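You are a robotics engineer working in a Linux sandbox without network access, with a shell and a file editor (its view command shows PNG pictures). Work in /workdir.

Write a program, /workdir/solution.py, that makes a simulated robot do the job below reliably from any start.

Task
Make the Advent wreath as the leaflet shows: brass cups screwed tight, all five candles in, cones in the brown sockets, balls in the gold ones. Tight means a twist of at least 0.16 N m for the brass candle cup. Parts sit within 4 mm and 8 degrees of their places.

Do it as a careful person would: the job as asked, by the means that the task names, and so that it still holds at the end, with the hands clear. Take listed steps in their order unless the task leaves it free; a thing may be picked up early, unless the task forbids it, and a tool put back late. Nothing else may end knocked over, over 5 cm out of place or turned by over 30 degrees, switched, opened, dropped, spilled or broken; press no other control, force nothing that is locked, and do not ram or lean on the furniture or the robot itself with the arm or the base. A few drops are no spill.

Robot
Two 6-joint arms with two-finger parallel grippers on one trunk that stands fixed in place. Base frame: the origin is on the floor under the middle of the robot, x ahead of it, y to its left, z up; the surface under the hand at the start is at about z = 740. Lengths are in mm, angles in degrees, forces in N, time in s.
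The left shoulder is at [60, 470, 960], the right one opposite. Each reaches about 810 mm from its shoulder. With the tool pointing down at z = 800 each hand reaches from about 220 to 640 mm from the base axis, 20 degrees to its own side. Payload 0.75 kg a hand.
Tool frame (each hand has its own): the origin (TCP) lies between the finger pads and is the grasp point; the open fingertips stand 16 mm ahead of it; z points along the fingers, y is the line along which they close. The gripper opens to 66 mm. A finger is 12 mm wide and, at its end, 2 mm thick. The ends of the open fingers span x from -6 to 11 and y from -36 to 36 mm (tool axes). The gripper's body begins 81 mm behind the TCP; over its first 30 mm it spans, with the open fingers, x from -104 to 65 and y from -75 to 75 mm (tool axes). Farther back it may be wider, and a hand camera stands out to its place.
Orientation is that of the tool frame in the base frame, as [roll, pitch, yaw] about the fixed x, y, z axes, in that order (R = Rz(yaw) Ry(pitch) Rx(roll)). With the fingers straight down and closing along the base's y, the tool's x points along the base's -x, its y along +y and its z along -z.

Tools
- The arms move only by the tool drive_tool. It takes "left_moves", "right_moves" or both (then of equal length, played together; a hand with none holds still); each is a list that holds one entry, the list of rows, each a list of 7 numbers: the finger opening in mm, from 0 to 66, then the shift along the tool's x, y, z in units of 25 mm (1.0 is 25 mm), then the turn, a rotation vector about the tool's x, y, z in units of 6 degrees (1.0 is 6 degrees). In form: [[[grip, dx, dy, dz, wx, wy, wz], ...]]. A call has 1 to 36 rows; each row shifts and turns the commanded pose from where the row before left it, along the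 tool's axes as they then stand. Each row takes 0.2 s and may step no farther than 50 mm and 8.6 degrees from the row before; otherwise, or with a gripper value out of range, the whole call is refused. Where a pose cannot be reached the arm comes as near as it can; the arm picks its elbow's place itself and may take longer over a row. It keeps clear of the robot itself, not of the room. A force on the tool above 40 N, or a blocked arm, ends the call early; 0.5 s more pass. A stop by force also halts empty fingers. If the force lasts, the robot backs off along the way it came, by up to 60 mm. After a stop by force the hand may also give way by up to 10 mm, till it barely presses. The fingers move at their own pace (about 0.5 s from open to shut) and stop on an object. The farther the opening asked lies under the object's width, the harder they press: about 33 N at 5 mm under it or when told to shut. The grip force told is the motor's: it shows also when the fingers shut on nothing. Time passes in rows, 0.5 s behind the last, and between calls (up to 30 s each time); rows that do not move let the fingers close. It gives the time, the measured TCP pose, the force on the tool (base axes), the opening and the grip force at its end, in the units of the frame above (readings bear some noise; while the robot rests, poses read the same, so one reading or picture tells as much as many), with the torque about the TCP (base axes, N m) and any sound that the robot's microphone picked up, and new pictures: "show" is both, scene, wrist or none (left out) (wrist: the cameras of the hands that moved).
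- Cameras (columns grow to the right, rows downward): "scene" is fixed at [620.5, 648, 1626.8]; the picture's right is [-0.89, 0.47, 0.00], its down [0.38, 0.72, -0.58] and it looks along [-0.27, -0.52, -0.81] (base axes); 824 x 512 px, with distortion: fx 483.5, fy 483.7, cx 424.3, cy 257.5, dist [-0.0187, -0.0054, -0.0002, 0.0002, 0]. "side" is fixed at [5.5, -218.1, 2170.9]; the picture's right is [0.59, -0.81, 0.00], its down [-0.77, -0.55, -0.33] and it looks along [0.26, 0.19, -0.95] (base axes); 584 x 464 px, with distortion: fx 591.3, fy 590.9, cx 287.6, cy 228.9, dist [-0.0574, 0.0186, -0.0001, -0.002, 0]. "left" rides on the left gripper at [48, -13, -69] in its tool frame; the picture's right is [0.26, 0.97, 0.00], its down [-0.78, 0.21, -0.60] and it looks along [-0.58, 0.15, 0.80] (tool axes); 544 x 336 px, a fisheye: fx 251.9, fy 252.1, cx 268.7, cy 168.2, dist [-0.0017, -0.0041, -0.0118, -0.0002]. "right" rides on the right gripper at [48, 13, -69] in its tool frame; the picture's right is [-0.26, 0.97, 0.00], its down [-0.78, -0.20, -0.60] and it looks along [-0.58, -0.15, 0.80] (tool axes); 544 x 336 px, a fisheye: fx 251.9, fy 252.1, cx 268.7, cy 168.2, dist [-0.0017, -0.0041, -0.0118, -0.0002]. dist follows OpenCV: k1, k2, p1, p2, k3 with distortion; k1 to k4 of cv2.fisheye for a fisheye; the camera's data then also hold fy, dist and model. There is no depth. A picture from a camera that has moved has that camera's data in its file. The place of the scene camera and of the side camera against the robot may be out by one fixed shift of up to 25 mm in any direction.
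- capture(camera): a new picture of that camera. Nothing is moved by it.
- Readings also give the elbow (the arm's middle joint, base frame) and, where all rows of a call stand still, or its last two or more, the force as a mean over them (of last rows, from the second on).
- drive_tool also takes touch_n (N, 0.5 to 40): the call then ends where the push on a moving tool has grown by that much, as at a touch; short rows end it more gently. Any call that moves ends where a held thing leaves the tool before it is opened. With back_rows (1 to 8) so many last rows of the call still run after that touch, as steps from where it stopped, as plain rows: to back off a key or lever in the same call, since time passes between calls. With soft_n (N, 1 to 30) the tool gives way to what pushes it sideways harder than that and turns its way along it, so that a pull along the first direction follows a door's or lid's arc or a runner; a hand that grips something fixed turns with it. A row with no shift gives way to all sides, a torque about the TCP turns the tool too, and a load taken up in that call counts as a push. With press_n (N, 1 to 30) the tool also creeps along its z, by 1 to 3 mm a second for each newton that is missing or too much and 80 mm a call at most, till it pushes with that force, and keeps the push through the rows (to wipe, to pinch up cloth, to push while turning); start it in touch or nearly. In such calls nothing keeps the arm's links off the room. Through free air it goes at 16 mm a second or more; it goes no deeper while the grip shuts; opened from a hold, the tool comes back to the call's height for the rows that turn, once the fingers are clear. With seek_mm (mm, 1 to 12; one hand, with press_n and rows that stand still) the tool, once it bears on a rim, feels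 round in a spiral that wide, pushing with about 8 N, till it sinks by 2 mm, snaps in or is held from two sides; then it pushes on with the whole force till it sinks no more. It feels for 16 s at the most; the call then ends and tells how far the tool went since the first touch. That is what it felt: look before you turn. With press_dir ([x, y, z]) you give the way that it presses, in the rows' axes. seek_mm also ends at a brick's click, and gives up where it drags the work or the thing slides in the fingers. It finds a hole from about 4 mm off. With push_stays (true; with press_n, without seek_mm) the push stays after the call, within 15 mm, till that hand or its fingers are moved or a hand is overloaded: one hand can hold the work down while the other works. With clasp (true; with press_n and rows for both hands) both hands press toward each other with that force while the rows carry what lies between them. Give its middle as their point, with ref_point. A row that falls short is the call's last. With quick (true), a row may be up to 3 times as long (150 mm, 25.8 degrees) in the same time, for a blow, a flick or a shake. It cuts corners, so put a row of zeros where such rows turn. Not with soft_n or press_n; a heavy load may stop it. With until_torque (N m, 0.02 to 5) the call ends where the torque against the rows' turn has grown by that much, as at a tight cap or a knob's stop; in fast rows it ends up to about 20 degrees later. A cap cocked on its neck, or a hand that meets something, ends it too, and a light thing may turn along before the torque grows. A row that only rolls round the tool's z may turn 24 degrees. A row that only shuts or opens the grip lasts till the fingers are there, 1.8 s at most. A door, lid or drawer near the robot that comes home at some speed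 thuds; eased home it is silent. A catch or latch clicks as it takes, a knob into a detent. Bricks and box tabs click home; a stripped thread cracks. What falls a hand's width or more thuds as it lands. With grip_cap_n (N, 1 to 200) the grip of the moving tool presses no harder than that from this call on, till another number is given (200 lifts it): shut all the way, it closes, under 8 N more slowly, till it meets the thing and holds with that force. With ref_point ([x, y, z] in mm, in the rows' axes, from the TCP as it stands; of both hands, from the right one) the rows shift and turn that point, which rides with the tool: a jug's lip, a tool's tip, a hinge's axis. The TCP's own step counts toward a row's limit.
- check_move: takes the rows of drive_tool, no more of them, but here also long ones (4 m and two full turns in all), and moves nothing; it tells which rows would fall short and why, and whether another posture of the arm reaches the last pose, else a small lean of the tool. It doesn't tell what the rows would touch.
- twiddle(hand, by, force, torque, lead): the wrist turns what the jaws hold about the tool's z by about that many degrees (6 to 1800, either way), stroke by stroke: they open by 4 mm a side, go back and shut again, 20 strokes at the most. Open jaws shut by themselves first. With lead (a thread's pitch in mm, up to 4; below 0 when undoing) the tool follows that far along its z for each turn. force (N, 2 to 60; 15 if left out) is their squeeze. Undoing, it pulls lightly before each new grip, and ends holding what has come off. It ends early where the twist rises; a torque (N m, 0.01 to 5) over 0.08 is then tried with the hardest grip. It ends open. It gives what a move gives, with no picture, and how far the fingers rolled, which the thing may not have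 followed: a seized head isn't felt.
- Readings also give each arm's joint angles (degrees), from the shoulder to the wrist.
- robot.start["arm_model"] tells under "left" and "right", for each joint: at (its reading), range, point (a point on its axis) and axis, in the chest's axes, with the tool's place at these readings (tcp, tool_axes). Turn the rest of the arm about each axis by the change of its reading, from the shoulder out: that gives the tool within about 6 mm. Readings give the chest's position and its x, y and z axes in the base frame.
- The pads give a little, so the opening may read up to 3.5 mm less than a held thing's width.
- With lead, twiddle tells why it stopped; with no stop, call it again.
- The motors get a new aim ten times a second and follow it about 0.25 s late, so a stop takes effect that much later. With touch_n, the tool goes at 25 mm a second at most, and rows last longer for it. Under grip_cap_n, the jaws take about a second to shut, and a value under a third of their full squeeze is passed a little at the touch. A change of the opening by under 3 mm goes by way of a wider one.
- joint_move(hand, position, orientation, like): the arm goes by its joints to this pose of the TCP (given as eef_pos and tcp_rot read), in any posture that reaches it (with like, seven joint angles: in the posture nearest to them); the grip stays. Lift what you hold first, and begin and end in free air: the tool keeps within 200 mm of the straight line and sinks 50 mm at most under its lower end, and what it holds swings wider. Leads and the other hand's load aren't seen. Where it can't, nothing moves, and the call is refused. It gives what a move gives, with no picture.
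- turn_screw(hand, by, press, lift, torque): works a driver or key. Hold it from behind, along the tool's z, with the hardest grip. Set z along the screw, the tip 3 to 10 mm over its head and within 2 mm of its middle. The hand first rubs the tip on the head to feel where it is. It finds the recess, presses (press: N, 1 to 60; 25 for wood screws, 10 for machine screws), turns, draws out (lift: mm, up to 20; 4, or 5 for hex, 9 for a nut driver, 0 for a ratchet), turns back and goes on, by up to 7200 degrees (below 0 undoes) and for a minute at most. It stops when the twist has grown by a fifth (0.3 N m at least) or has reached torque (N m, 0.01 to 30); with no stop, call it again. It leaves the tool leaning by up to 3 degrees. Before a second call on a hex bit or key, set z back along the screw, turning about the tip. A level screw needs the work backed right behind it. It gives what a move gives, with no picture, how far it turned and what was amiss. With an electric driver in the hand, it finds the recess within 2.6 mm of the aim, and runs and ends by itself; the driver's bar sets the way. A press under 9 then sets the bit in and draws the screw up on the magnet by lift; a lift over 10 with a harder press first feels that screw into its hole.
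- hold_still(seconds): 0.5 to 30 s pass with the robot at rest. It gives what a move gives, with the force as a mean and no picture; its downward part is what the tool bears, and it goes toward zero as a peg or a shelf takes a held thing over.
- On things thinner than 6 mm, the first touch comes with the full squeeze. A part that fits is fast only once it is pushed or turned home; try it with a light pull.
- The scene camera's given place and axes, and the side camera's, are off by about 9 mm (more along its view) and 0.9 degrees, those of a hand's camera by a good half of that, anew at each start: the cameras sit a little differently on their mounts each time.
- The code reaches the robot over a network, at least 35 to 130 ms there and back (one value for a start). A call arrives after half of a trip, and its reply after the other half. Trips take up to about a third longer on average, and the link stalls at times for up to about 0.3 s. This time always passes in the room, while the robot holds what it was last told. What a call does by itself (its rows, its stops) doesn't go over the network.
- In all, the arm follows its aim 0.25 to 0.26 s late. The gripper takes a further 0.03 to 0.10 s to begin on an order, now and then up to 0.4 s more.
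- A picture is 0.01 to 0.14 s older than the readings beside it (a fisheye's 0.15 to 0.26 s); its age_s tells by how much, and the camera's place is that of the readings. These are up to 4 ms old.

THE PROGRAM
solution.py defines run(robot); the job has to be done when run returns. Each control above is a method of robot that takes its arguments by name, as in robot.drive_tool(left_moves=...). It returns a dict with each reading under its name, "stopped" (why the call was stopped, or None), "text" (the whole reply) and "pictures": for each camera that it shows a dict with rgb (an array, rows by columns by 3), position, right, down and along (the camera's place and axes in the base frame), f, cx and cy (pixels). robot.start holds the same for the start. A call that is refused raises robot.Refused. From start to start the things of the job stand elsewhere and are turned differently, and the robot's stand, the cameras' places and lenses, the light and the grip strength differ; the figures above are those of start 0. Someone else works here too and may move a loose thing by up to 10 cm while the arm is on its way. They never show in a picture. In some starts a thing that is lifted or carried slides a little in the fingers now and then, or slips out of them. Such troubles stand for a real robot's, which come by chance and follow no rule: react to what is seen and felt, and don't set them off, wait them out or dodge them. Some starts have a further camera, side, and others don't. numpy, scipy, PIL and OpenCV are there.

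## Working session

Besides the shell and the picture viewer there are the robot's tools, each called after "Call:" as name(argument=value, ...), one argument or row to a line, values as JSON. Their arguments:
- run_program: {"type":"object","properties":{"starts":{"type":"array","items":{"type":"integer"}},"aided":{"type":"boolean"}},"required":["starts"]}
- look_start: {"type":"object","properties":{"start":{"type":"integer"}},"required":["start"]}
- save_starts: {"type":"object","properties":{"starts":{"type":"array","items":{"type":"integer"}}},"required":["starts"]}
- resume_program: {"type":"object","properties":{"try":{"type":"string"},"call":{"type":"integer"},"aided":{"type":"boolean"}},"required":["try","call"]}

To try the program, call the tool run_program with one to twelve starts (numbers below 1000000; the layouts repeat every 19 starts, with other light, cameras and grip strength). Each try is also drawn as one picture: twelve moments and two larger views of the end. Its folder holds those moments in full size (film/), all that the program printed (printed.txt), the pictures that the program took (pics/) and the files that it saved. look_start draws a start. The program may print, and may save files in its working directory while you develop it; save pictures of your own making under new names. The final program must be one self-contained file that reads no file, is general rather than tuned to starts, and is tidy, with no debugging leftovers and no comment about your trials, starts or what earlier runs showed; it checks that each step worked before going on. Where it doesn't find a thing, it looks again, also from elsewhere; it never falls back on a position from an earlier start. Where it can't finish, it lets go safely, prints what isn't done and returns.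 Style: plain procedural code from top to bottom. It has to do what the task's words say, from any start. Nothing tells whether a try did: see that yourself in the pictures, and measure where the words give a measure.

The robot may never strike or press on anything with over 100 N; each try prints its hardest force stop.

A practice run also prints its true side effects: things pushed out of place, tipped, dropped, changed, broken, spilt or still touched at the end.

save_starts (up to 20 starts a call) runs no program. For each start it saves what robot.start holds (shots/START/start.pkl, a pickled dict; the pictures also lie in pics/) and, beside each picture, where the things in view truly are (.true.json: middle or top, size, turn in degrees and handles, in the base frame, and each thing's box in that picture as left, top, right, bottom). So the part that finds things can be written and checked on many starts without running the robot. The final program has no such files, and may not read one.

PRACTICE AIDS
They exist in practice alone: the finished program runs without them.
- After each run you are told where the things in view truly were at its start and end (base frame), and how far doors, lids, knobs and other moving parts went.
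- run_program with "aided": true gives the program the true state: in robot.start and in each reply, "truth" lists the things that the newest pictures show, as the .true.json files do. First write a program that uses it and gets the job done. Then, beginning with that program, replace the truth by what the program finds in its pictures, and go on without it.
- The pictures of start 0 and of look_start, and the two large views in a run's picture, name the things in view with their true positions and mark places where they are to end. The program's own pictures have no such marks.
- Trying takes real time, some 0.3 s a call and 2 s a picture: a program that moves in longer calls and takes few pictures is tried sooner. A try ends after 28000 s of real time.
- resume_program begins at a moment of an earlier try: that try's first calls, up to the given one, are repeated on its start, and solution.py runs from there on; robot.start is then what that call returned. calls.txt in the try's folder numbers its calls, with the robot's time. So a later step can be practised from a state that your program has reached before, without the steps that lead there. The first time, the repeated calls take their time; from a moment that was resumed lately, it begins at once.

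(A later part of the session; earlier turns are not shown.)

```bash
cd /workdir/dev; ./lg2 023_start133 753 900; ./lg2 023_start134 833 855;  ./lg2 023_start134 1239 1256; ./lg2 023_start134 1349 1367; ./lg2 023_start135 902 942; ./lg2 023_start136 996 1014
```

```text
c753 #142 placed cone [n77 s0.88 p[351.9 -101.9 760.2]] [-0.12 -0.75 0.15] 0.61 [('pine c', [354.0, -101.0, 795.0], -118.0, 0, [760.0, 830.0])]
c753 pick left cone [384.33 194.21 741.14] [0.66 0.67 0.34] None 60
c756 #143 left locate cone [n112 s0.74 p[385.2 196.4 740.6]] [384.33 194.21 741.14] [0.69 0.64 0.34]
c759 #144 left locate cone [n125 s0.60 p[383.6 197.9 739.5]] [385.18 196.36 740.64] [0.73 0.6 0.34]
c761 gripped 29.70 32.90
c764 #145 left held cone [n92 s0.53 p[385.2 195.3 784.6]] [-92] [33.91 3.67 24.09] [33.91 3.67 24.09] [-0.86 -0.09 -0.5 ] 29.70
c767 #146 left held cone [n143 s0.84 p[558.1 317.1 773.9]] [-143, -158, -143, -155, -125, -157, -97, -157] [33.91 3.67 24.09] [33.91 3.67 24.09] [-0.86 -0.09 -0.5 ] 29.10
c770 #147 left held cone [n147 s0.85 p[557. 318.6 772.3]] [-147, -162, -153, -160, -127, -160, -98, -159] [33.91 3.67 24.09] [33.91 3.67 24.09] [-0.86 -0.09 -0.5 ] 29.10
c770 TROUBLE the stem of the held cone does not show
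c773 set down [320.53 500. 743.02] [0.94 0. 0.34]
c776 #148 left held cone [n147 s0.86 p[322.4 499.1 779.2]] [-147, -161, -152, -160, -123, -164, -101, -160] [33.91 3.67 24.09] [33.91 3.67 24.09] [-0.86 -0.09 -0.5 ] 29.10
c828 pick left cone [316.37 509.12 740.94] [0.94 0.02 0.34] None 60
c831 #163 left locate cone [n131 s0.87 p[317.4 507.8 741. ]] [316.37 509.12 740.94] [0.94 0.08 0.33]
c834 #164 left locate cone [n188 s0.86 p[315.6 507.7 743.4]] [317.44 507.75 740.99] [0.95 0.08 0.3 ]
c835 gripped 29.50 32.90
c838 #165 left held cone [n61 s0.36 p[321.1 509.4 788.8]] [-61] [35.64 -2.18 23.85] [35.64 -2.18 23.85] [-0.88 0.05 -0.47] 29.50
c841 #166 left held cone [n154 s0.85 p[545.7 311.8 775.9]] [-51, 154, -145, -155, -43, -155, -52, -132] SLID [35.64 -2.18 23.85] [38.93 2.21 11.11] [-0.96 -0.05 -0.27] 29.50
c845 #167 left held cone [n155 s0.84 p[428.3 132.2 803.1]] [155, 150, 160] [38.93 2.21 11.11] [38.93 2.21 11.11] [-0.96 -0.05 -0.27] 29.60
c849 #168 left held cone [n152 s0.82 p[428.2 131.4 785.6]] [152, 150, 154] [38.93 2.21 11.11] [38.93 2.21 11.11] [-0.96 -0.05 -0.27] 29.60
c856 try cone [0.35 -0.36 -17.1 ]
c861 #169 placed cone [n65 s0.76 p[427.3 128.6 762.9]] [1.01 -2.32 2.87] 1.35 [('pine c', [431.0, 130.0, 795.0], 160.0, 4, [759.0, 832.0])]
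c861 pick left cone [251.49 181.42 768.57] [0.88 0.37 -0.31] None -110
c864 #170 left locate cone [n129 s0.84 p[251.2 181.5 769.3]] [251.49 181.42 768.57] [0.87 0.37 -0.32]
c867 #171 left locate cone [n175 s0.84 p[251.5 181.2 769.2]] [251.16 181.47 769.28] [0.86 0.37 -0.34]
c870 gripped 30.70 32.70
c873 #172 left held cone [n162 s0.95 p[250.7 183.4 817.6]] [162] [-36.86 -0.11 -10.9 ] [-36.4 -0.54 -12.82] [0.91 0.02 0.41] 30.70
c873 set down [340.27 534.18 743.02] [0.47 -0.81 0.34]
c877 #173 left held cone [n165 s0.96 p[339.6 536.5 777.4]] [165, 163] [-36.4 -0.54 -12.82] [-36.17 -0.64 -13.23] [0.9 0.03 0.43] 30.30
c885 pick left cone [340.27 534.18 743.02] [0.47 -0.81 0.34] None 40
c888 #174 left locate cone [n129 s0.87 p[333.4 525.8 741.4]] [340.27 534.18 743.02] [0.48 -0.81 0.34]
c892 #175 left locate cone [n181 s0.88 p[334.3 526.5 742. ]] [333.37 525.8 741.4 ] [0.46 -0.83 0.31]
c894 gripped 30.20 33.00
c897 #176 left held cone [n138 s0.82 p[337.7 526. 786.5]] [-138] [27.17 0.8 35.06] [27.17 0.8 35.06] [-0.67 -0.02 -0.75] 30.20
c900 #177 left held cone [n167 s0.93 p[554.1 334.3 779.2]] [107, 167] SLID [27.17 0.8 35.06] [32.11 0.03 22.15] [-0.82 0. -0.57] 30.00
c833 #160 placed cone [n81 s0.88 p[403.2 106.4 760.6]] [0.96 2.19 0.57] 1.42 [('pine c', [405.0, 106.0, 795.0], 109.0, 3, [759.0, 831.0])]
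c833 pick left cone [637.23 502.19 741.18] [-0.08 0.94 0.33] None 50
c836 #161 left locate cone [n96 s0.64 p[631. 503.7 739.1]] [637.23 502.19 741.18] [0.03 0.94 0.34]
c840 #162 left locate cone [n137 s0.65 p[631.6 503.5 738.3]] [631.02 503.7 739.11] [0.03 0.94 0.34]
c843 gripped 32.30 28.00
c846 #163 left held cone [n118 s0.62 p[632. 504.9 783. ]] [-118] [30.41 4.55 31.52] [30.41 4.55 31.52] [-0.76 -0.11 -0.64] 32.30
c849 #164 left held cone [n156 s0.78 p[486.1 217.9 779.4]] [-122, -129, -112, -142, -89, -156, -99, -152] SLID [30.41 4.55 31.52] [30.41 4.55 31.52] [-0.76 -0.11 -0.64] 32.30
c852 #165 left held cone [n159 s0.79 p[484.8 218.1 778.7]] [-117, -128, -107, -145, -90, -159, -96, -149] SLID [30.41 4.55 31.52] [30.41 4.55 31.52] [-0.76 -0.11 -0.64] 32.30
c852 TROUBLE the stem of the held cone does not show
c855 set down [520.53 340. 743.02] [0.94 0. 0.34]
c1239 pick left cone [565.31 311.67 741.02] [0.09 0.94 0.34] None 40
c1242 #270 left locate cone [n94 s0.61 p[551.1 316.9 740.6]] [565.31 311.67 741.02] [0.41 0.85 0.33]
c1245 #271 left locate cone [n132 s0.60 p[547.6 317.7 740.4]] [551.08 316.94 740.65] [0.48 0.81 0.33]
c1248 gripped 33.40 28.10
c1251 #272 left held cone [n95 s0.56 p[548.7 318.1 780.5]] [-95] [22.77 16.05 32.94] [22.77 16.05 32.94] [-0.56 -0.4 -0.72] 33.40
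c1254 #273 left held cone [n163 s0.84 p[470.2 223.1 779.9]] [-127, -146, -123, -147, -119, 163, -84, -173] SLID [22.77 16.05 32.94] [36.88 15.34 13.09] [-0.89 -0.38 -0.25] 33.40
c1254 TROUBLE the cone cannot be brought to a place
c1349 pick left ball [314.5 624.15 739.39] [0.93 -0.12 0.36] None 40
c1352 #295 left locate ball [n108 s0.65 p[312.7 626.8 737.4]] [314.5 624.15 739.39] [0.92 -0.15 0.36]
c1355 #296 left locate ball [n143 s0.60 p[312.3 625.6 738.8]] [312.67 626.81 737.41] [0.92 -0.14 0.36]
c1357 gripped 35.50 28.00
c1360 #297 left held ball [n100 s0.53 p[313.3 627.1 784.1]] [-100] [30.16 0.45 43.5 ] [30.16 0.45 43.5 ] [-0.64 -0.01 -0.77] 35.50
c1363 #298 left held ball [n89 s0.48 p[475.8 199. 773.6]] [-89, -93, -96, -97, -99, -96, -95, -98] [30.16 0.45 43.5 ] [30.16 0.45 43.5 ] [-0.64 -0.01 -0.77] 35.50
c1366 #299 left held ball [n89 s0.48 p[478.9 199.7 773.7]] [-89, -93, -95, -96, -97, -96, -96, -97] [30.16 0.45 43.5 ] [30.16 0.45 43.5 ] [-0.64 -0.01 -0.77] 35.50
c1366 TROUBLE the stem of the held ball does not show
c902 pick left cone [519.73 534.18 743.02] [-0.47 -0.81 0.34] None 50
c905 #173 left locate cone [n96 s0.60 p[517. 532.6 744.9]] [519.73 534.18 743.02] [-0.49 -0.81 0.33]
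c909 #174 left locate cone [n131 s0.58 p[517.5 533.2 747.5]] [517.02 532.58 744.9 ] [-0.51 -0.8 0.31]
c911 gripped 30.90 33.00
c914 #175 left held cone [n110 s0.60 p[519.9 531.5 793.1]] [110] [31.67 1.27 31.66] [31.23 1.42 31.28] [-0.78 -0.04 -0.62] 30.90
c917 #176 left held cone [n103 s0.56 p[442.7 72.6 803. ]] [103, 103, 163] [31.23 1.42 31.28] [31.23 1.42 31.28] [-0.78 -0.04 -0.62] 30.90
c920 #177 left held cone [n149 s0.74 p[290.5 122.3 782.6]] [-95, 149, -92, 144, -78, -106, -67, 143] SLID [31.23 1.42 31.28] [33.16 1.08 21.78] [-0.93 -0.02 -0.38] 30.90
c924 #178 left held cone [n140 s0.70 p[445.3 70.8 803. ]] [140, 142, 169] [33.16 1.08 21.78] [33.16 1.08 21.78] [-0.93 -0.02 -0.38] 30.90
c928 #179 left held cone [n140 s0.70 p[445.1 69.6 784.1]] [140, 144, 165] [33.16 1.08 21.78] [33.16 1.08 21.78] [-0.93 -0.02 -0.38] 30.90
c937 try cone [0.31 -1.3 -19.11]
c942 #180 placed cone [n7 s0.08 p[447.1 69.3 760.1]] [-0.13 -0.59 0.13] 0.05 []
c942 TROUBLE the cone does not sit right
c996 pick left cone [568.58 379.37 742.85] [-0.04 0.94 0.34] None 40
c999 #181 left locate cone [n116 s0.70 p[555.2 381. 741.5]] [568.58 379.37 742.85] [0.33 0.88 0.34]
c1003 #182 left locate cone [n151 s0.61 p[549.7 383.2 739.8]] [555.15 381.03 741.52] [0.44 0.83 0.34]
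c1005 gripped 33.20 21.10
c1008 #183 left held cone [n102 s0.52 p[549.4 383.9 782.3]] [-102] [22.1 19.2 32.85] [22.1 19.2 32.85] [-0.52 -0.48 -0.71] 33.20
c1011 #184 left held cone [n209 s0.90 p[426.9 447.8 786.9]] [-113, -165, -111, -184, -98, 200, -84, 209] SLID [22.1 19.2 32.85] [37.46 17.72 5.12] [-0.89 -0.44 -0.09] 33.30
c1011 TROUBLE the cone cannot be brought to a place
c1014 TROUBLE there is no room on the table
```

```bash
cd /workdir/dev; ls; wc -l p*.py; cat build.py; cat steps.txt drops.txt topple.txt
```

```text
__pycache__
b1.py
b2.py
b3.py
b4.py
b5.py
ba0.py
build.py
c1.py
c2.py
c3.py
c4.py
cam.py
core.py
drops.txt
dv.py
e1.py
e10.py
e11.py
e12.py
e13.py
e14.py
e15.py
e2.py
e3.py
e4.py
e5.py
e6.py
e7.py
e8.py
e9.py
ed.py
ex.py
fit0.py
g1.py
g2.py
g3.py
g4.py
k1.py
k10.py
k11.py
k12.py
k2.py
k3.py
k4.py
k5.py
k6.py
k7.py
k8.py
k9.py
kin.py
lg
lg2
m1.py
m2.py
m3.py
m4.py
m5.py
mont.py
mp.py
p1_base.py
p2_motion.py
p3_vision.py
p4_ring.py
p5_things.py
p6_plan.py
p7_skills.py
p8_run.py
p9_debug.py
pl.py
s1.py
show.py
sm
steps.txt
t1.py
t2.py
t3.py
topple.txt
tries
x1.py
x2.py
x3.py
x4.py
xlib.py
zz.py
   118 p1_base.py
   184 p2_motion.py
   229 p3_vision.py
   197 p4_ring.py
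   459 p5_things.py
   303 p6_plan.py
   486 p7_skills.py
   128 p8_run.py
    95 p9_debug.py
    11 pl.py
  2210 total
import sys,glob,os
os.chdir('/workdir/dev')
src=''.join(open(f).read() for f in sorted(glob.glob('p[1-9]_*.py')))
open('core.py','w').write(src)
if len(sys.argv)>1: src+="\n"+open("xlib.py").read()+"\n"+open(sys.argv[1]).read()
else: src=src.replace('def run(robot):','def _run(robot):')+'\ndef run(robot):\n    _run(Spy(robot))\n'
open('/workdir/solution.py','w').write(src)
import symtable,builtins
top=symtable.symtable(src,'solution.py','exec'); known={s.get_name() for s in top.get_symbols() if s.is_assigned() or s.is_imported() or s.is_namespace()}|set(dir(builtins)); used=set()
def walk(t):
    for s in t.get_symbols():
        if s.is_global() and s.is_referenced():
            used.add(s.get_name())
            if s.get_name() not in known: print('UNDEFINED',s.get_name(),'in',t.get_name())
    for c in t.get_children(): walk(c)
walk(top)
un=[n for n in known-set(dir(builtins))-used if n!='run']
if un: print('unused',un)
{}
{}
{s:('pillar','candle','cone','ball','cup') if s<137 else ('pillar','candle') for s in range(133,152)}
```

```bash
cd /workdir/dev; cat p5_things.py
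```

```text
# ---------------------------------------------------------------- the parts

# A part is a dict: kind, p (the middle of its foot), axis (foot to top), place (on the ring, or None), home.
PICKS = ("cone", "ball")
BELONGS = {"cup": (2, 5, 8, 11), "pillar": (CENTRE,), "cone": (0, 3, 6, 9), "ball": (1, 4, 7, 10),
           "candle": (2, 5, 8, 11)}
COLOUR = {"cup": "gold", "pillar": "wax", "cone": "cone", "ball": "gold", "candle": "red"}
SHAPE = {"cup": [(0, 0), (20, 0), (20, 12), (14, 12), (14, 36), (0, 36)],
         "pillar": [(0, 0), (25, 0), (25, 95), (19.5, 100), (0, 100)],
         "cone": [(0, 24), (9, 25), (14.5, 31), (16, 39), (14.5, 49), (11, 57), (6.5, 64), (3, 69), (0, 69)],
         "ball": [(19 * np.sin(a), 48 - 19 * np.cos(a)) for a in np.radians(np.arange(0, 181, 15))],
         "candle": [(0, 0), (10.5, 0), (10.5, 20), (7.2, 142), (5, 150), (0, 150)]}
STEM = tube(2.75, 0, 26)
# Each part as a few balls along its axis: height and radius.
BLOBS = {"cup": [(8, 18), (26, 14)], "pillar": [(25, 24), (60, 24), (94, 20)], "cone": [(38, 15), (55, 11)],
         "ball": [(48, 19)], "candle": [(50, 9), (80, 8), (110, 8), (140, 7)]}
MIDDLE = {"cup": 20.0, "pillar": 75.0, "cone": 42.0, "ball": 48.0, "candle": 90.0}
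# The angles from upright at which a part can rest.
TILTS = {"cup": (0, 104, 180), "pillar": (0, 90), "cone": (0, 70), "ball": (0, 70), "candle": (0, 91)}
# Heights above the table of a part's foot: where it meets its place, and where it ends.
MOUTH = {"cup": 30.5, "pillar": 22.4, "cone": 38.0, "ball": 38.0, "candle": 58.0}
SEAT = {"cup": 22.0, "pillar": 10.0, "cone": 20.0, "ball": 20.0, "candle": 35.0}
THREAD = 3.0
# The wooden holders: length, width and height.
BOXES = {"rack": (224.0, 62.0, 32.0), "block": (256.0, 130.0, 25.0)}
HOLE_FLOOR = 5.5
LEAFLET_WIDTH, LEAFLET_LEAN, LEAFLET_HEIGHT = 424.0, np.radians(18), 285.0


def new_part(kind, p, axis=UP, place=None):
    return {"kind": kind, "p": p, "axis": axis, "place": place, "home": False}


def forget(thing):
    WORLD["things"] = [t for t in WORLD["things"] if t is not thing]


def loose(kind):
    return [t for t in WORLD["things"] if t["kind"] == kind and t["place"] is None]


def usable(kind):
    """The places that can take a part of this kind."""
    return [k for k in BELONGS[kind] if kind != "candle" or k not in unfinished("cup")]


def unfinished(kind):
    parts = mounted(kind)
    return [k for k in BELONGS[kind] if k not in parts or not parts[k]["home"]]


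def standing(thing):
    return thing["axis"][2] > 0.95


def middle_of(thing):
    return thing["p"] + MIDDLE[thing["kind"]] * thing["axis"]


def tilt_of(thing):
    return np.degrees(np.arccos(np.clip(thing["axis"][2], -1, 1)))


def tilted(heading, tilt):
    return rot_z(np.radians(heading)) @ rot_y(np.radians(tilt)) @ UP


def resting(kind, point, heading, tilt):
    """A part that rests on level ground with its middle over this point."""
    axis = tilted(heading, tilt)
    lift = (SLICES[kind] @ [np.hypot(*axis[:2]), -axis[2]]).max()
    return new_part(kind, point + lift * UP - MIDDLE[kind] * axis * [1, 1, 0], axis)


def axes_along(axis):
    side = unit(np.cross(UP, axis) + [0, 1e-6, 0])
    return np.array([np.cross(side, axis), side, axis]).T


def slices(kind):
    """A part's radius and height at close steps, with its stem or wick."""
    profile = np.array(SHAPE[kind][1:-1][::3 if kind == "ball" else 1], float)
    if kind in PICKS:
        profile = np.vstack([STEM[1], (STEM[1][0], 23), profile, (4, SHAPE[kind][-1][1])])
    elif kind != "cup":
        profile = np.vstack([profile, (2, profile[-1, 1] + 8)])
    steps = [np.linspace(a, b, int((b[1] - a[1]) / 20) + 1, endpoint=False) for a, b in zip(profile, profile[1:])]
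    return np.vstack(steps + [profile[-1]])


SLICES = {kind: slices(kind) for kind in SHAPE}


def held_part(hand, tool=None):
    """What the hand holds, as a part in the base frame."""
    held, (p, R) = ARM[hand]["held"], tool or here(hand)
    return new_part(held["kind"], p + R @ held["p"], R @ held["axis"])


def pieces(thing):
    """A part as convex pieces, each a set of points."""
    rim = radial(np.arange(10) * np.pi / 5)
    hoops = [thing["p"] + (r * rim + z * UP) @ axes_along(thing["axis"]).T for r, z in SLICES[thing["kind"]]]
    return [np.vstack(pair) for pair in zip(hoops, hoops[1:])]


def with_depth(view, ignore=None, hold=True):
    """The picture together with a map of how far one sees before some known part is in the way."""
    things = [t for t in WORLD["things"] if t is not ignore]
    if hold and ARM[view["hand"]]["held"]:
        things.append(held_part(view["hand"], view["tool"]))
    depth = np.full(view["free"].shape, 1e4, np.float32)
    blocks = [(np.linalg.norm(points - view["c"], axis=1).max() + 8, points) for t in things for points in pieces(t)
              if ((points - view["c"]) @ view["R"][:, 2]).min() > 0]
    for distance, points in sorted(blocks, key=lambda block: -block[0]):
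        paint(view, depth, points, distance, grow=2)
    return dict(view, depth=depth)


def part_edges(kind, above, material):
    """The edges of a part from some height up, in a frame that lies at its middle."""
    def edges(eye):
        step = np.linalg.norm(eye) / 90
        eye = eye + MIDDLE[kind] * UP
        P, M = silhouette(SHAPE[kind], eye, step)
        found = [(P, M, material, 0)]
        if kind == "pillar":
            top = P[:, 2] > 94
            rim, outward = circle(*SHAPE[kind][2], eye, step)
            near = ((eye - rim) * rim)[:, :2].sum(1) > 0
            found = [(P[top], M[top], material, 0), (P[~top], M[~top], "any", 0), (rim[near], outward[near], "any", 0)]
        if kind in PICKS:
            P, M = silhouette(STEM, eye, step / 2)
            keep = (P[:, 2] < 21) & ~pierces(SHAPE[kind], eye, P + 3 * UP)
            end = P[:, 2] < 0.1
            found += [(P[keep & ~end], M[keep & ~end], "stem", 1), (P[keep & end], M[keep & end], "stem", 2)]
        return [(P[P[:, 2] > above] - MIDDLE[kind] * UP, M[P[:, 2] > above], *rest) for P, M, *rest in found]
    return edges


def fit_part(views, thing, prior, off_by, above=-1.0, material=None):
    """Fit a part's outline; the result's p and axis are those of a part."""
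    kind, middle = thing["kind"], middle_of(thing)
    scale = max(v["f"] / np.linalg.norm(v["c"] - middle) for v in views)
    spans = np.clip(np.round(off_by * scale * np.array([1.3, 0.8, 0.45, 0.25, 0.15])), 3, 40)
    found = fit(views, part_edges(kind, above, material or COLOUR[kind]), middle, axes_along(thing["axis"]), prior, spans,
                slack=max(1.0, scale * (1.2 if kind == "cone" else 0.35)))
    found["axis"] = found["R"][:, 2]
    found["p"] = found["p"] - MIDDLE[kind] * found["axis"]
    return found


def fit_resting(views, thing, off_by, close=False):
    """Fit a part that rests about where it is thought to be; close to it, the arm's error in height shows."""
    kind, above = thing["kind"], -1.0
    if thing["place"] is not None:
        prior, above = doubt([off_by, off_by, 2.0], 3.0), MOUTH[kind] - SEAT[kind] - 10 * (kind == "cup")
    elif not standing(thing):
        prior = doubt([off_by, off_by, 3.0], [3.0, 3.0, 10.0])
    else:
        prior = doubt([off_by, off_by, 3.0 if close else 1.0], 0.7)
        above = 30.0 if kind == "candle" else 24.0 if in_block(thing) else -1.0
    return fit_part(views, thing, prior, off_by, above, "any" if close and kind == "pillar" else None)


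def fit_seated(views, thing):
    """Fit a part at its place; the result also tells whether it stands upright and at its full depth there."""
    kind = thing["kind"]
    seat = spot(thing["place"], SEAT[kind] + THREAD * (kind == "cup" and not thing["home"]))
    found = fit_resting(views, dict(thing, p=seat), 3)
    if kind in ("pillar", *PICKS):
        again = fit_part(views, dict(thing, p=found["p"] + 3 * UP), doubt([2, 2, 8], 3), 4, MOUTH[kind] - SEAT[kind])
        found = again if again["count"] > 1.06 * found["count"] + 3 else found
    off = found["off"] = found["p"] + MIDDLE[kind] * (found["axis"] - UP) - seat
    found["sits"] = np.hypot(off[0], off[1]) < 7 and off[2] < 4 and tilt_of(found) < 7
    return found


def fit_leaning(views, thing, outline):
    """A clearly better fit than this outline, for a part that leans on something; else None."""
    kind, middle, axes = thing["kind"], middle_of(thing), axes_along(thing["axis"])
    leans = [thing["axis"]] + [axes @ tilted(heading, 22) for heading in range(0, 360, 60)]
    best = max((fit_part(views, new_part(kind, middle - MIDDLE[kind] * axis, axis), doubt(8, 15), 9) for axis in leans),
               key=lambda f: f["share"])
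    return best if best["share"] > max(0.6, outline["share"] + 0.2) else None


# ---------------------------------------------------------------- surveying the table

def colour_at(views, material, groups):
    """A material's mean strength at each group of points; a picture counts where it shows all of them."""
    total, weight = 0.0, 0.15
    for view in views:
        uv = project(view, groups)
        seen = sample(view["free"], uv).min(1) * (300 / np.linalg.norm(groups[:, 0] - view["c"], axis=1)) ** 2
        total, weight = total + seen * sample(view["maps"][material], uv).mean(1), weight + seen
    return total / weight


def votes(views, kind, feet, axis):
    """How much the pictures look as if a part were at each of these spots."""
    total, weight = np.zeros(len(feet)), np.full(len(feet), 0.15)
    blobs = BLOBS[kind][-1:] if kind == "pillar" and axis[2] > 0.95 else BLOBS[kind]    # its sides are in shade
    for view in views:
        inside, outside = [], []
        for z, r in blobs:
            centre = feet + z * axis
            sight = unit(centre - view["c"])
            side = unit(np.cross(sight, axis))
            rise = np.cross(side, sight)
            inside += [centre + 0.6 * r * d for d in (side, -side, rise, -rise)]
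            outside += [centre + (r + 7) * d for d in (side, -side)]
            if z == blobs[-1][0]:
                outside.append(centre + (r + 14) * rise)
            if z == blobs[0][0] and kind != "candle":
                outside.append(centre - (r + 14) * rise)
        uv = project(view, np.stack(inside + outside, 1))
        value, n = sample(view["maps"][COLOUR[kind]], uv), len(inside)
        seen = sample(view["free"], uv[:, :n]).min(1) * (300 / np.linalg.norm(feet - view["c"], axis=1)) ** 2
        total += seen * (value[:, :n].mean(1) - value[:, n:].mean(1))
        weight += seen
    return total / weight


def box_distance(name, points):
    """How far points are from a wooden holder: sideways, and above it."""
    p, R = WORLD["boxes"][name]
    local = (points - p) @ R
    return (np.abs(local[:, :2]) - np.array(BOXES[name][:2]) / 2).max(1), local[:, 2] - BOXES[name][2]


def ground_under(points):
    """The height above the table of what a part would rest on at these points."""
    height = 20.0 * (np.abs(np.linalg.norm((points - WORLD["ring"][0])[:, :2], axis=1) - RING_RADIUS) < 32)
    for name in WORLD["boxes"]:
        height[box_distance(name, points)[0] < 0] = BOXES[name][2]
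    return height


def in_block(thing):
    """Whether this is a pick that stands in one of the block's holes."""
    return (thing["kind"] in PICKS and standing(thing) and "block" in WORLD["boxes"]
            and box_distance("block", thing["p"][None])[0][0] < 0)


def nearest_views(views, thing):
    """The three closest pictures that show a part clear of the fingers."""
    points = [thing["p"] + z * thing["axis"] + r * d for z, r in BLOBS[thing["kind"]] for d in (*np.eye(3), *-np.eye(3))]
    return sorted(views, key=lambda v: np.linalg.norm(v["c"] - thing["p"])
                  + 1e3 * (1 - sample(v["free"], project(v, points)[None]).mean()))[:3]


def turn_to_stem(views, thing, tilt):
    """Swing a lying pick about its middle till its stem is where the pictures show one."""
    middle = middle_of(thing)
    axes = np.array([tilted(heading, tilt) for heading in range(0, 360, 4)])
    stems = middle + axes[:, None] * (np.arange(4.0, 21, 4) - MIDDLE[thing["kind"]])[:, None]
    thing["axis"] = axes[np.argmax(colour_at(views, "stem", stems))]
    thing["p"] = middle - MIDDLE[thing["kind"]] * thing["axis"]


def candidates(views, kind, tilt, most):
    """The likeliest poses of a kind of part that rests at this tilt, each checked by its outline."""
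    X, Y = np.meshgrid(np.arange(PLATFORM_EDGE + 10, 800, 5.0), np.arange(-740.0, 700, 5.0))
    middles = np.stack([X.ravel(), Y.ravel(), np.full(X.size, TABLE)], -1)
    ground = ground_under(middles)
    if tilt == 0 and kind in ("candle", *PICKS):
        ground[ground == BOXES["block" if kind in PICKS else "rack"][2]] = HOLE_FLOOR
    model = resting(kind, np.zeros(3), 0, tilt)
    middles[:, 2] += ground + (model["p"] + MIDDLE[kind] * model["axis"])[2]
    middles = middles[leaflet_distance(middles) > 5]
    strength = np.concatenate([colour_at(views, COLOUR[kind], m[:, None]) for m in np.array_split(middles, 3)])
    middles = middles[np.argsort(-strength)[:max(1, min(4000, np.sum(strength > 0.3)))]]
    axes = [tilted(heading, tilt) for heading in range(0, 360, 20 if tilt % 180 else 360)]
    score = np.array([votes(views, kind, middles - MIDDLE[kind] * axis, axis) for axis in axes])
    found = []
    while len(found) < most and score.max() > 0.12:
        i, j = np.unravel_index(np.argmax(score), score.shape)
        score[:, np.linalg.norm(middles - middles[j], axis=1) < 34] = 0
        guesses = [new_part(kind, middles[j] - MIDDLE[kind] * axes[i], axes[i])]
        near = nearest_views(views, guesses[0])
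        if tilt % 180 and kind in PICKS:
            guesses[0].update({key: fit_resting(near, guesses[0], 6)[key] for key in ("p", "axis")})
            turn_to_stem(near, guesses[0], tilt)
        elif tilt % 180:
            length = SHAPE[kind][-1][1]
            guesses.append(new_part(kind, guesses[0]["p"] + length * axes[i], axes[(i + 9) % 18]))
        outline = max((fit_resting(near, guess, 7) for guess in guesses), key=lambda f: f["share"])
        found.append(dict(new_part(kind, outline["p"], outline["axis"] if tilt else UP),
                          share=outline["share"] * (0.85 if tilt else 1)))
    return [t for t in found if leaflet_distance(middle_of(t)) > BLOBS[kind][0][1] / 2]


def likelihood(views, thing):
    return ramp(thing["share"], 0.15, 0.8) * votes(views, thing["kind"], thing["p"][None], thing["axis"])[0]


def wipe(views, material, points):
    """Take a convex thing that is accounted for out of the pictures' colour maps."""
    for view in views:
        if ((points - view["c"]) @ view["R"][:, 2]).min() > 0:
            paint(view, view["maps"][material], points, 0, grow=1)


def explain(views, thing):
    """Add a part to the known ones."""
    WORLD["things"].append(thing)
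    for points in pieces(thing):
        wipe(views, COLOUR[thing["kind"]], points)


def wipe_fittings(views):
    """Wipe out the ring's own brass and the leaflet's white card."""
    rim = radial(np.arange(10) * np.pi / 5)
    for place, radius, top in [(CENTRE, *DISH[2])] + [(k, *SOCKET[2]) for k in BELONGS["ball"]]:
        wipe(views, "gold", np.vstack([spot(place, z) + radius * rim for z in (top - 15, top)]))
    p, R = WORLD["leaflet"]
    tile = np.array([(z * np.tan(LEAFLET_LEAN), y, z) for z in (-5, 55) for y in (-60, 60)])
    for y in (-160, -55, 55, 160):
        for z in range(0, 250, 55):
            wipe(views, "wax", p + (tile + (z * np.tan(LEAFLET_LEAN), y, z)) @ R.T)


def list_seated(views):
    """Check every place of the ring for its part; one that leans there is a loose part."""
    WORLD["things"] = [t for t in WORLD["things"] if t["place"] is not None]
    seated = []
    for kind, places in BELONGS.items():
        for place in places:
            known = mounted(kind).get(place)
            thing = known or new_part(kind, spot(place, SEAT[kind]), place=place)
            near = [with_depth(view, thing) for view in nearest_views(views, thing)]
            outline = fit_seated(near, thing)
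            thing["share"] = outline["share"]
            DEBUG('seated?', kind, place, known is not None, outline, likelihood(views, thing), outline['off'], tilt_of(outline))
            surely = thing["home"] and (kind == "cup" or (outline["share"] > 0.7 and outline["count"] > 40))
            if surely or likelihood(views, thing) > (0.08 if known else 0.3):
                thing["home"] &= kind == "cup" or outline["sits"]
                leaning = None if thing["home"] else fit_leaning(near, thing, outline)
                seated.append(new_part(kind, leaning["p"], leaning["axis"]) if leaning and tilt_of(leaning) > 10 else thing)
    WORLD["things"] = []
    for thing in seated:
        explain(views, thing)


def list_loose(views, tilts, least):
    """Add the parts that are still missing, likeliest first, as far as they are this likely."""
    views = [with_depth(view) for view in views]
    missing = {kind: len(places) - sum(t["kind"] == kind for t in WORLD["things"]) for kind, places in BELONGS.items()}
    found = [c for kind, n in missing.items() if n > 0 for tilt in TILTS[kind][:tilts]
             for c in candidates(views, kind, tilt, n + 4)]
    while found:
        scores = [likelihood(views, c) for c in found]
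        thing = found.pop(int(np.argmax(scores)))
        if max(scores) < least:
            break
        if thing["share"] < 0.55:
            leaning = fit_leaning(nearest_views(views, thing), thing, thing)
            thing.update({key: leaning[key] for key in ("p", "axis")} if leaning else {})
        DEBUG('part', thing['kind'], thing['p'], thing['axis'], thing['share'], max(scores))
        explain(views, thing)
        missing[thing["kind"]] -= 1
        found = [c for c in found if missing[c["kind"]]]


def find_boxes(views):
    """Place the candle rack and the pick block by their redder wood."""
    xs, ys = np.arange(100.0, 800, 5), np.arange(-740.0, 700, 5)
    layers = [top_view(view, "timber", xs, ys, TABLE + 28) for view in views]
    timber = sum(colour for colour, _ in layers) / (sum(seen for _, seen in layers) + 0.1)
    around = np.stack([*np.meshgrid(np.arange(-32, 33) * 5.0, np.arange(-32, 33) * 5.0, indexing="ij")], -1)
    table = np.stack(np.meshgrid(xs, ys, [TABLE], indexing="ij"), -1).reshape(-1, 3)
    for name, (length, width, _) in BOXES.items():
        best = []
        for yaw in np.radians(np.arange(0, 180, 3)):
            gap = (np.abs(around @ rot_z(yaw)[:2, :2]) - [length / 2, width / 2]).max(-1)
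            inside, border = gap < 0, (gap > 0) & (gap < 20)
            score = cv2.filter2D(timber, -1, np.float32(inside / inside.sum() - border / border.sum()),
                                 borderType=cv2.BORDER_CONSTANT)
            best.append((score.max(), yaw, int(score.argmax())))
        score, yaw, i = max(best)
        DEBUG('box', name, table[i], np.degrees(yaw), score)
        if score > 0.15:
            WORLD["boxes"][name] = table[i], rot_z(yaw)
            timber[box_distance(name, table)[0].reshape(timber.shape) < 15] = 0


def leaflet_distance(points):
    """How far points are from the leaflet, a tent card whose frame lies amid its front foot."""
    p, R = WORLD["leaflet"]
    x, y, z = np.moveaxis((points - p) @ R, -1, 0)
    depth = LEAFLET_HEIGHT * np.tan(LEAFLET_LEAN)
    face = (np.abs(x - depth) - depth) * np.cos(LEAFLET_LEAN) + z * np.sin(LEAFLET_LEAN)
    gaps = np.array([np.maximum(face, z - LEAFLET_HEIGHT), np.abs(y) - LEAFLET_WIDTH / 2])
    return np.where(gaps.min(0) > 0, np.hypot(*gaps), gaps.max(0))


def find_leaflet(views):
    """Place the leaflet where white card meets the table along its foot and both its sides."""
    slope, half = np.array([np.sin(LEAFLET_LEAN), 0, np.cos(LEAFLET_LEAN)]), LEAFLET_WIDTH / 2
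    across = np.array([0.0, 1.0, 0.0])
    rim = [(y * across, -slope) for y in np.linspace(-190, 190, 12)]
    rim += [(s * half * across + h * slope, s * across) for s in (1, -1) for h in (10, 25, 40, 55, 70)]
    P, out = (np.array(x) for x in zip(*rim))
    X, Y = np.meshgrid(np.arange(480.0, 760, 6), np.arange(-300.0, 240, 10))
    feet = np.stack([X.ravel(), Y.ravel(), np.full(X.size, TABLE)], -1)
    best = []
    for yaw in np.radians(np.arange(-21, 22, 3)):
        score = np.zeros(len(feet))
        for view in views:
            uv = [project(view, feet[:, None] + (P + d * out) @ rot_z(yaw).T) for d in (-6, 8)]
            white = [sample(view["maps"]["card"], u) for u in uv]
            score += ((white[0] - white[1]) * sample(view["free"], uv[0]) * sample(view["free"], uv[1])).sum(1)
        best.append((score.max(), yaw, int(score.argmax())))
    score, yaw, i = max(best)
    WORLD["leaflet"] = feet[i], rot_z(yaw)
    DEBUG('leaflet', feet[i], np.degrees(yaw), score)


def find_ring(views):
    """Place the ring by these pictures, wherever it is now."""
    views = [with_depth(view) for view in views]
    found = fit(views, ring_edges, *WORLD["ring"], doubt([10, 10, 2], [1, 1, 4]), (12, 8, 5, 3, 3))
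    if found["share"] < 0.55:
        found = max(filter(None, map(search_ring, views)), key=lambda f: f["count"], default=None)
    if found is None:
        raise Trouble("the ring was not found")
    if 0 < len(mounted("cup")) < 4:
        turned = [fit(views, ring_edges, found["p"], rot_z(k * np.pi / 2) @ found["R"], doubt(2, 1), (3,)) for k in range(4)]
        DEBUG('quarters', [f['count'] for f in turned], [round(f['share'], 2) for f in turned])
        found = max(turned, key=lambda f: f["share"] + 0.08 * (f is turned[0]))
    DEBUG('find ring', found, np.degrees(to_vector(found['R'])))
    set_ring(found["p"], found["R"])


def survey():
    """Look over the whole table with both hands, from somewhat different places each time."""
    dx, dy, turn = ((0, 0, 0), (-20, 20, 15), (10, -20, -15))[WORLD["surveys"] % 3]
    WORLD["surveys"] += 1
    views, of_ring = [], []
    for hand in sorted(SIDE, key=parked):
        s = SIDE[hand]
        for x, y, yaw, pitch in ((280, 50, -75, 0), (250, 130, -60, 2), (270, 170, -20, -10), (390, 330, -75, 5),
                                 (440, 450, 30, -20), (310, 400, -30, 0), (250, 440, 0, -10)):
            travel(hand, np.array([x + dx, s * (y + dy), 1000.0]), pointing(s * (yaw + turn), pitch), OPEN)
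            views.append(look(hand))
            DEBUG('survey', views[-1])
        of_ring += views[-7:-4]
        park(hand)
    find_ring(of_ring)
    find_leaflet(views)
    find_boxes(views)
    list_seated(views)
    wipe_fittings(views)
    list_loose(views, 1, 0.55)
    list_loose(views, 3, 0.07)
    DEBUG('surveyed', views[-1])
```

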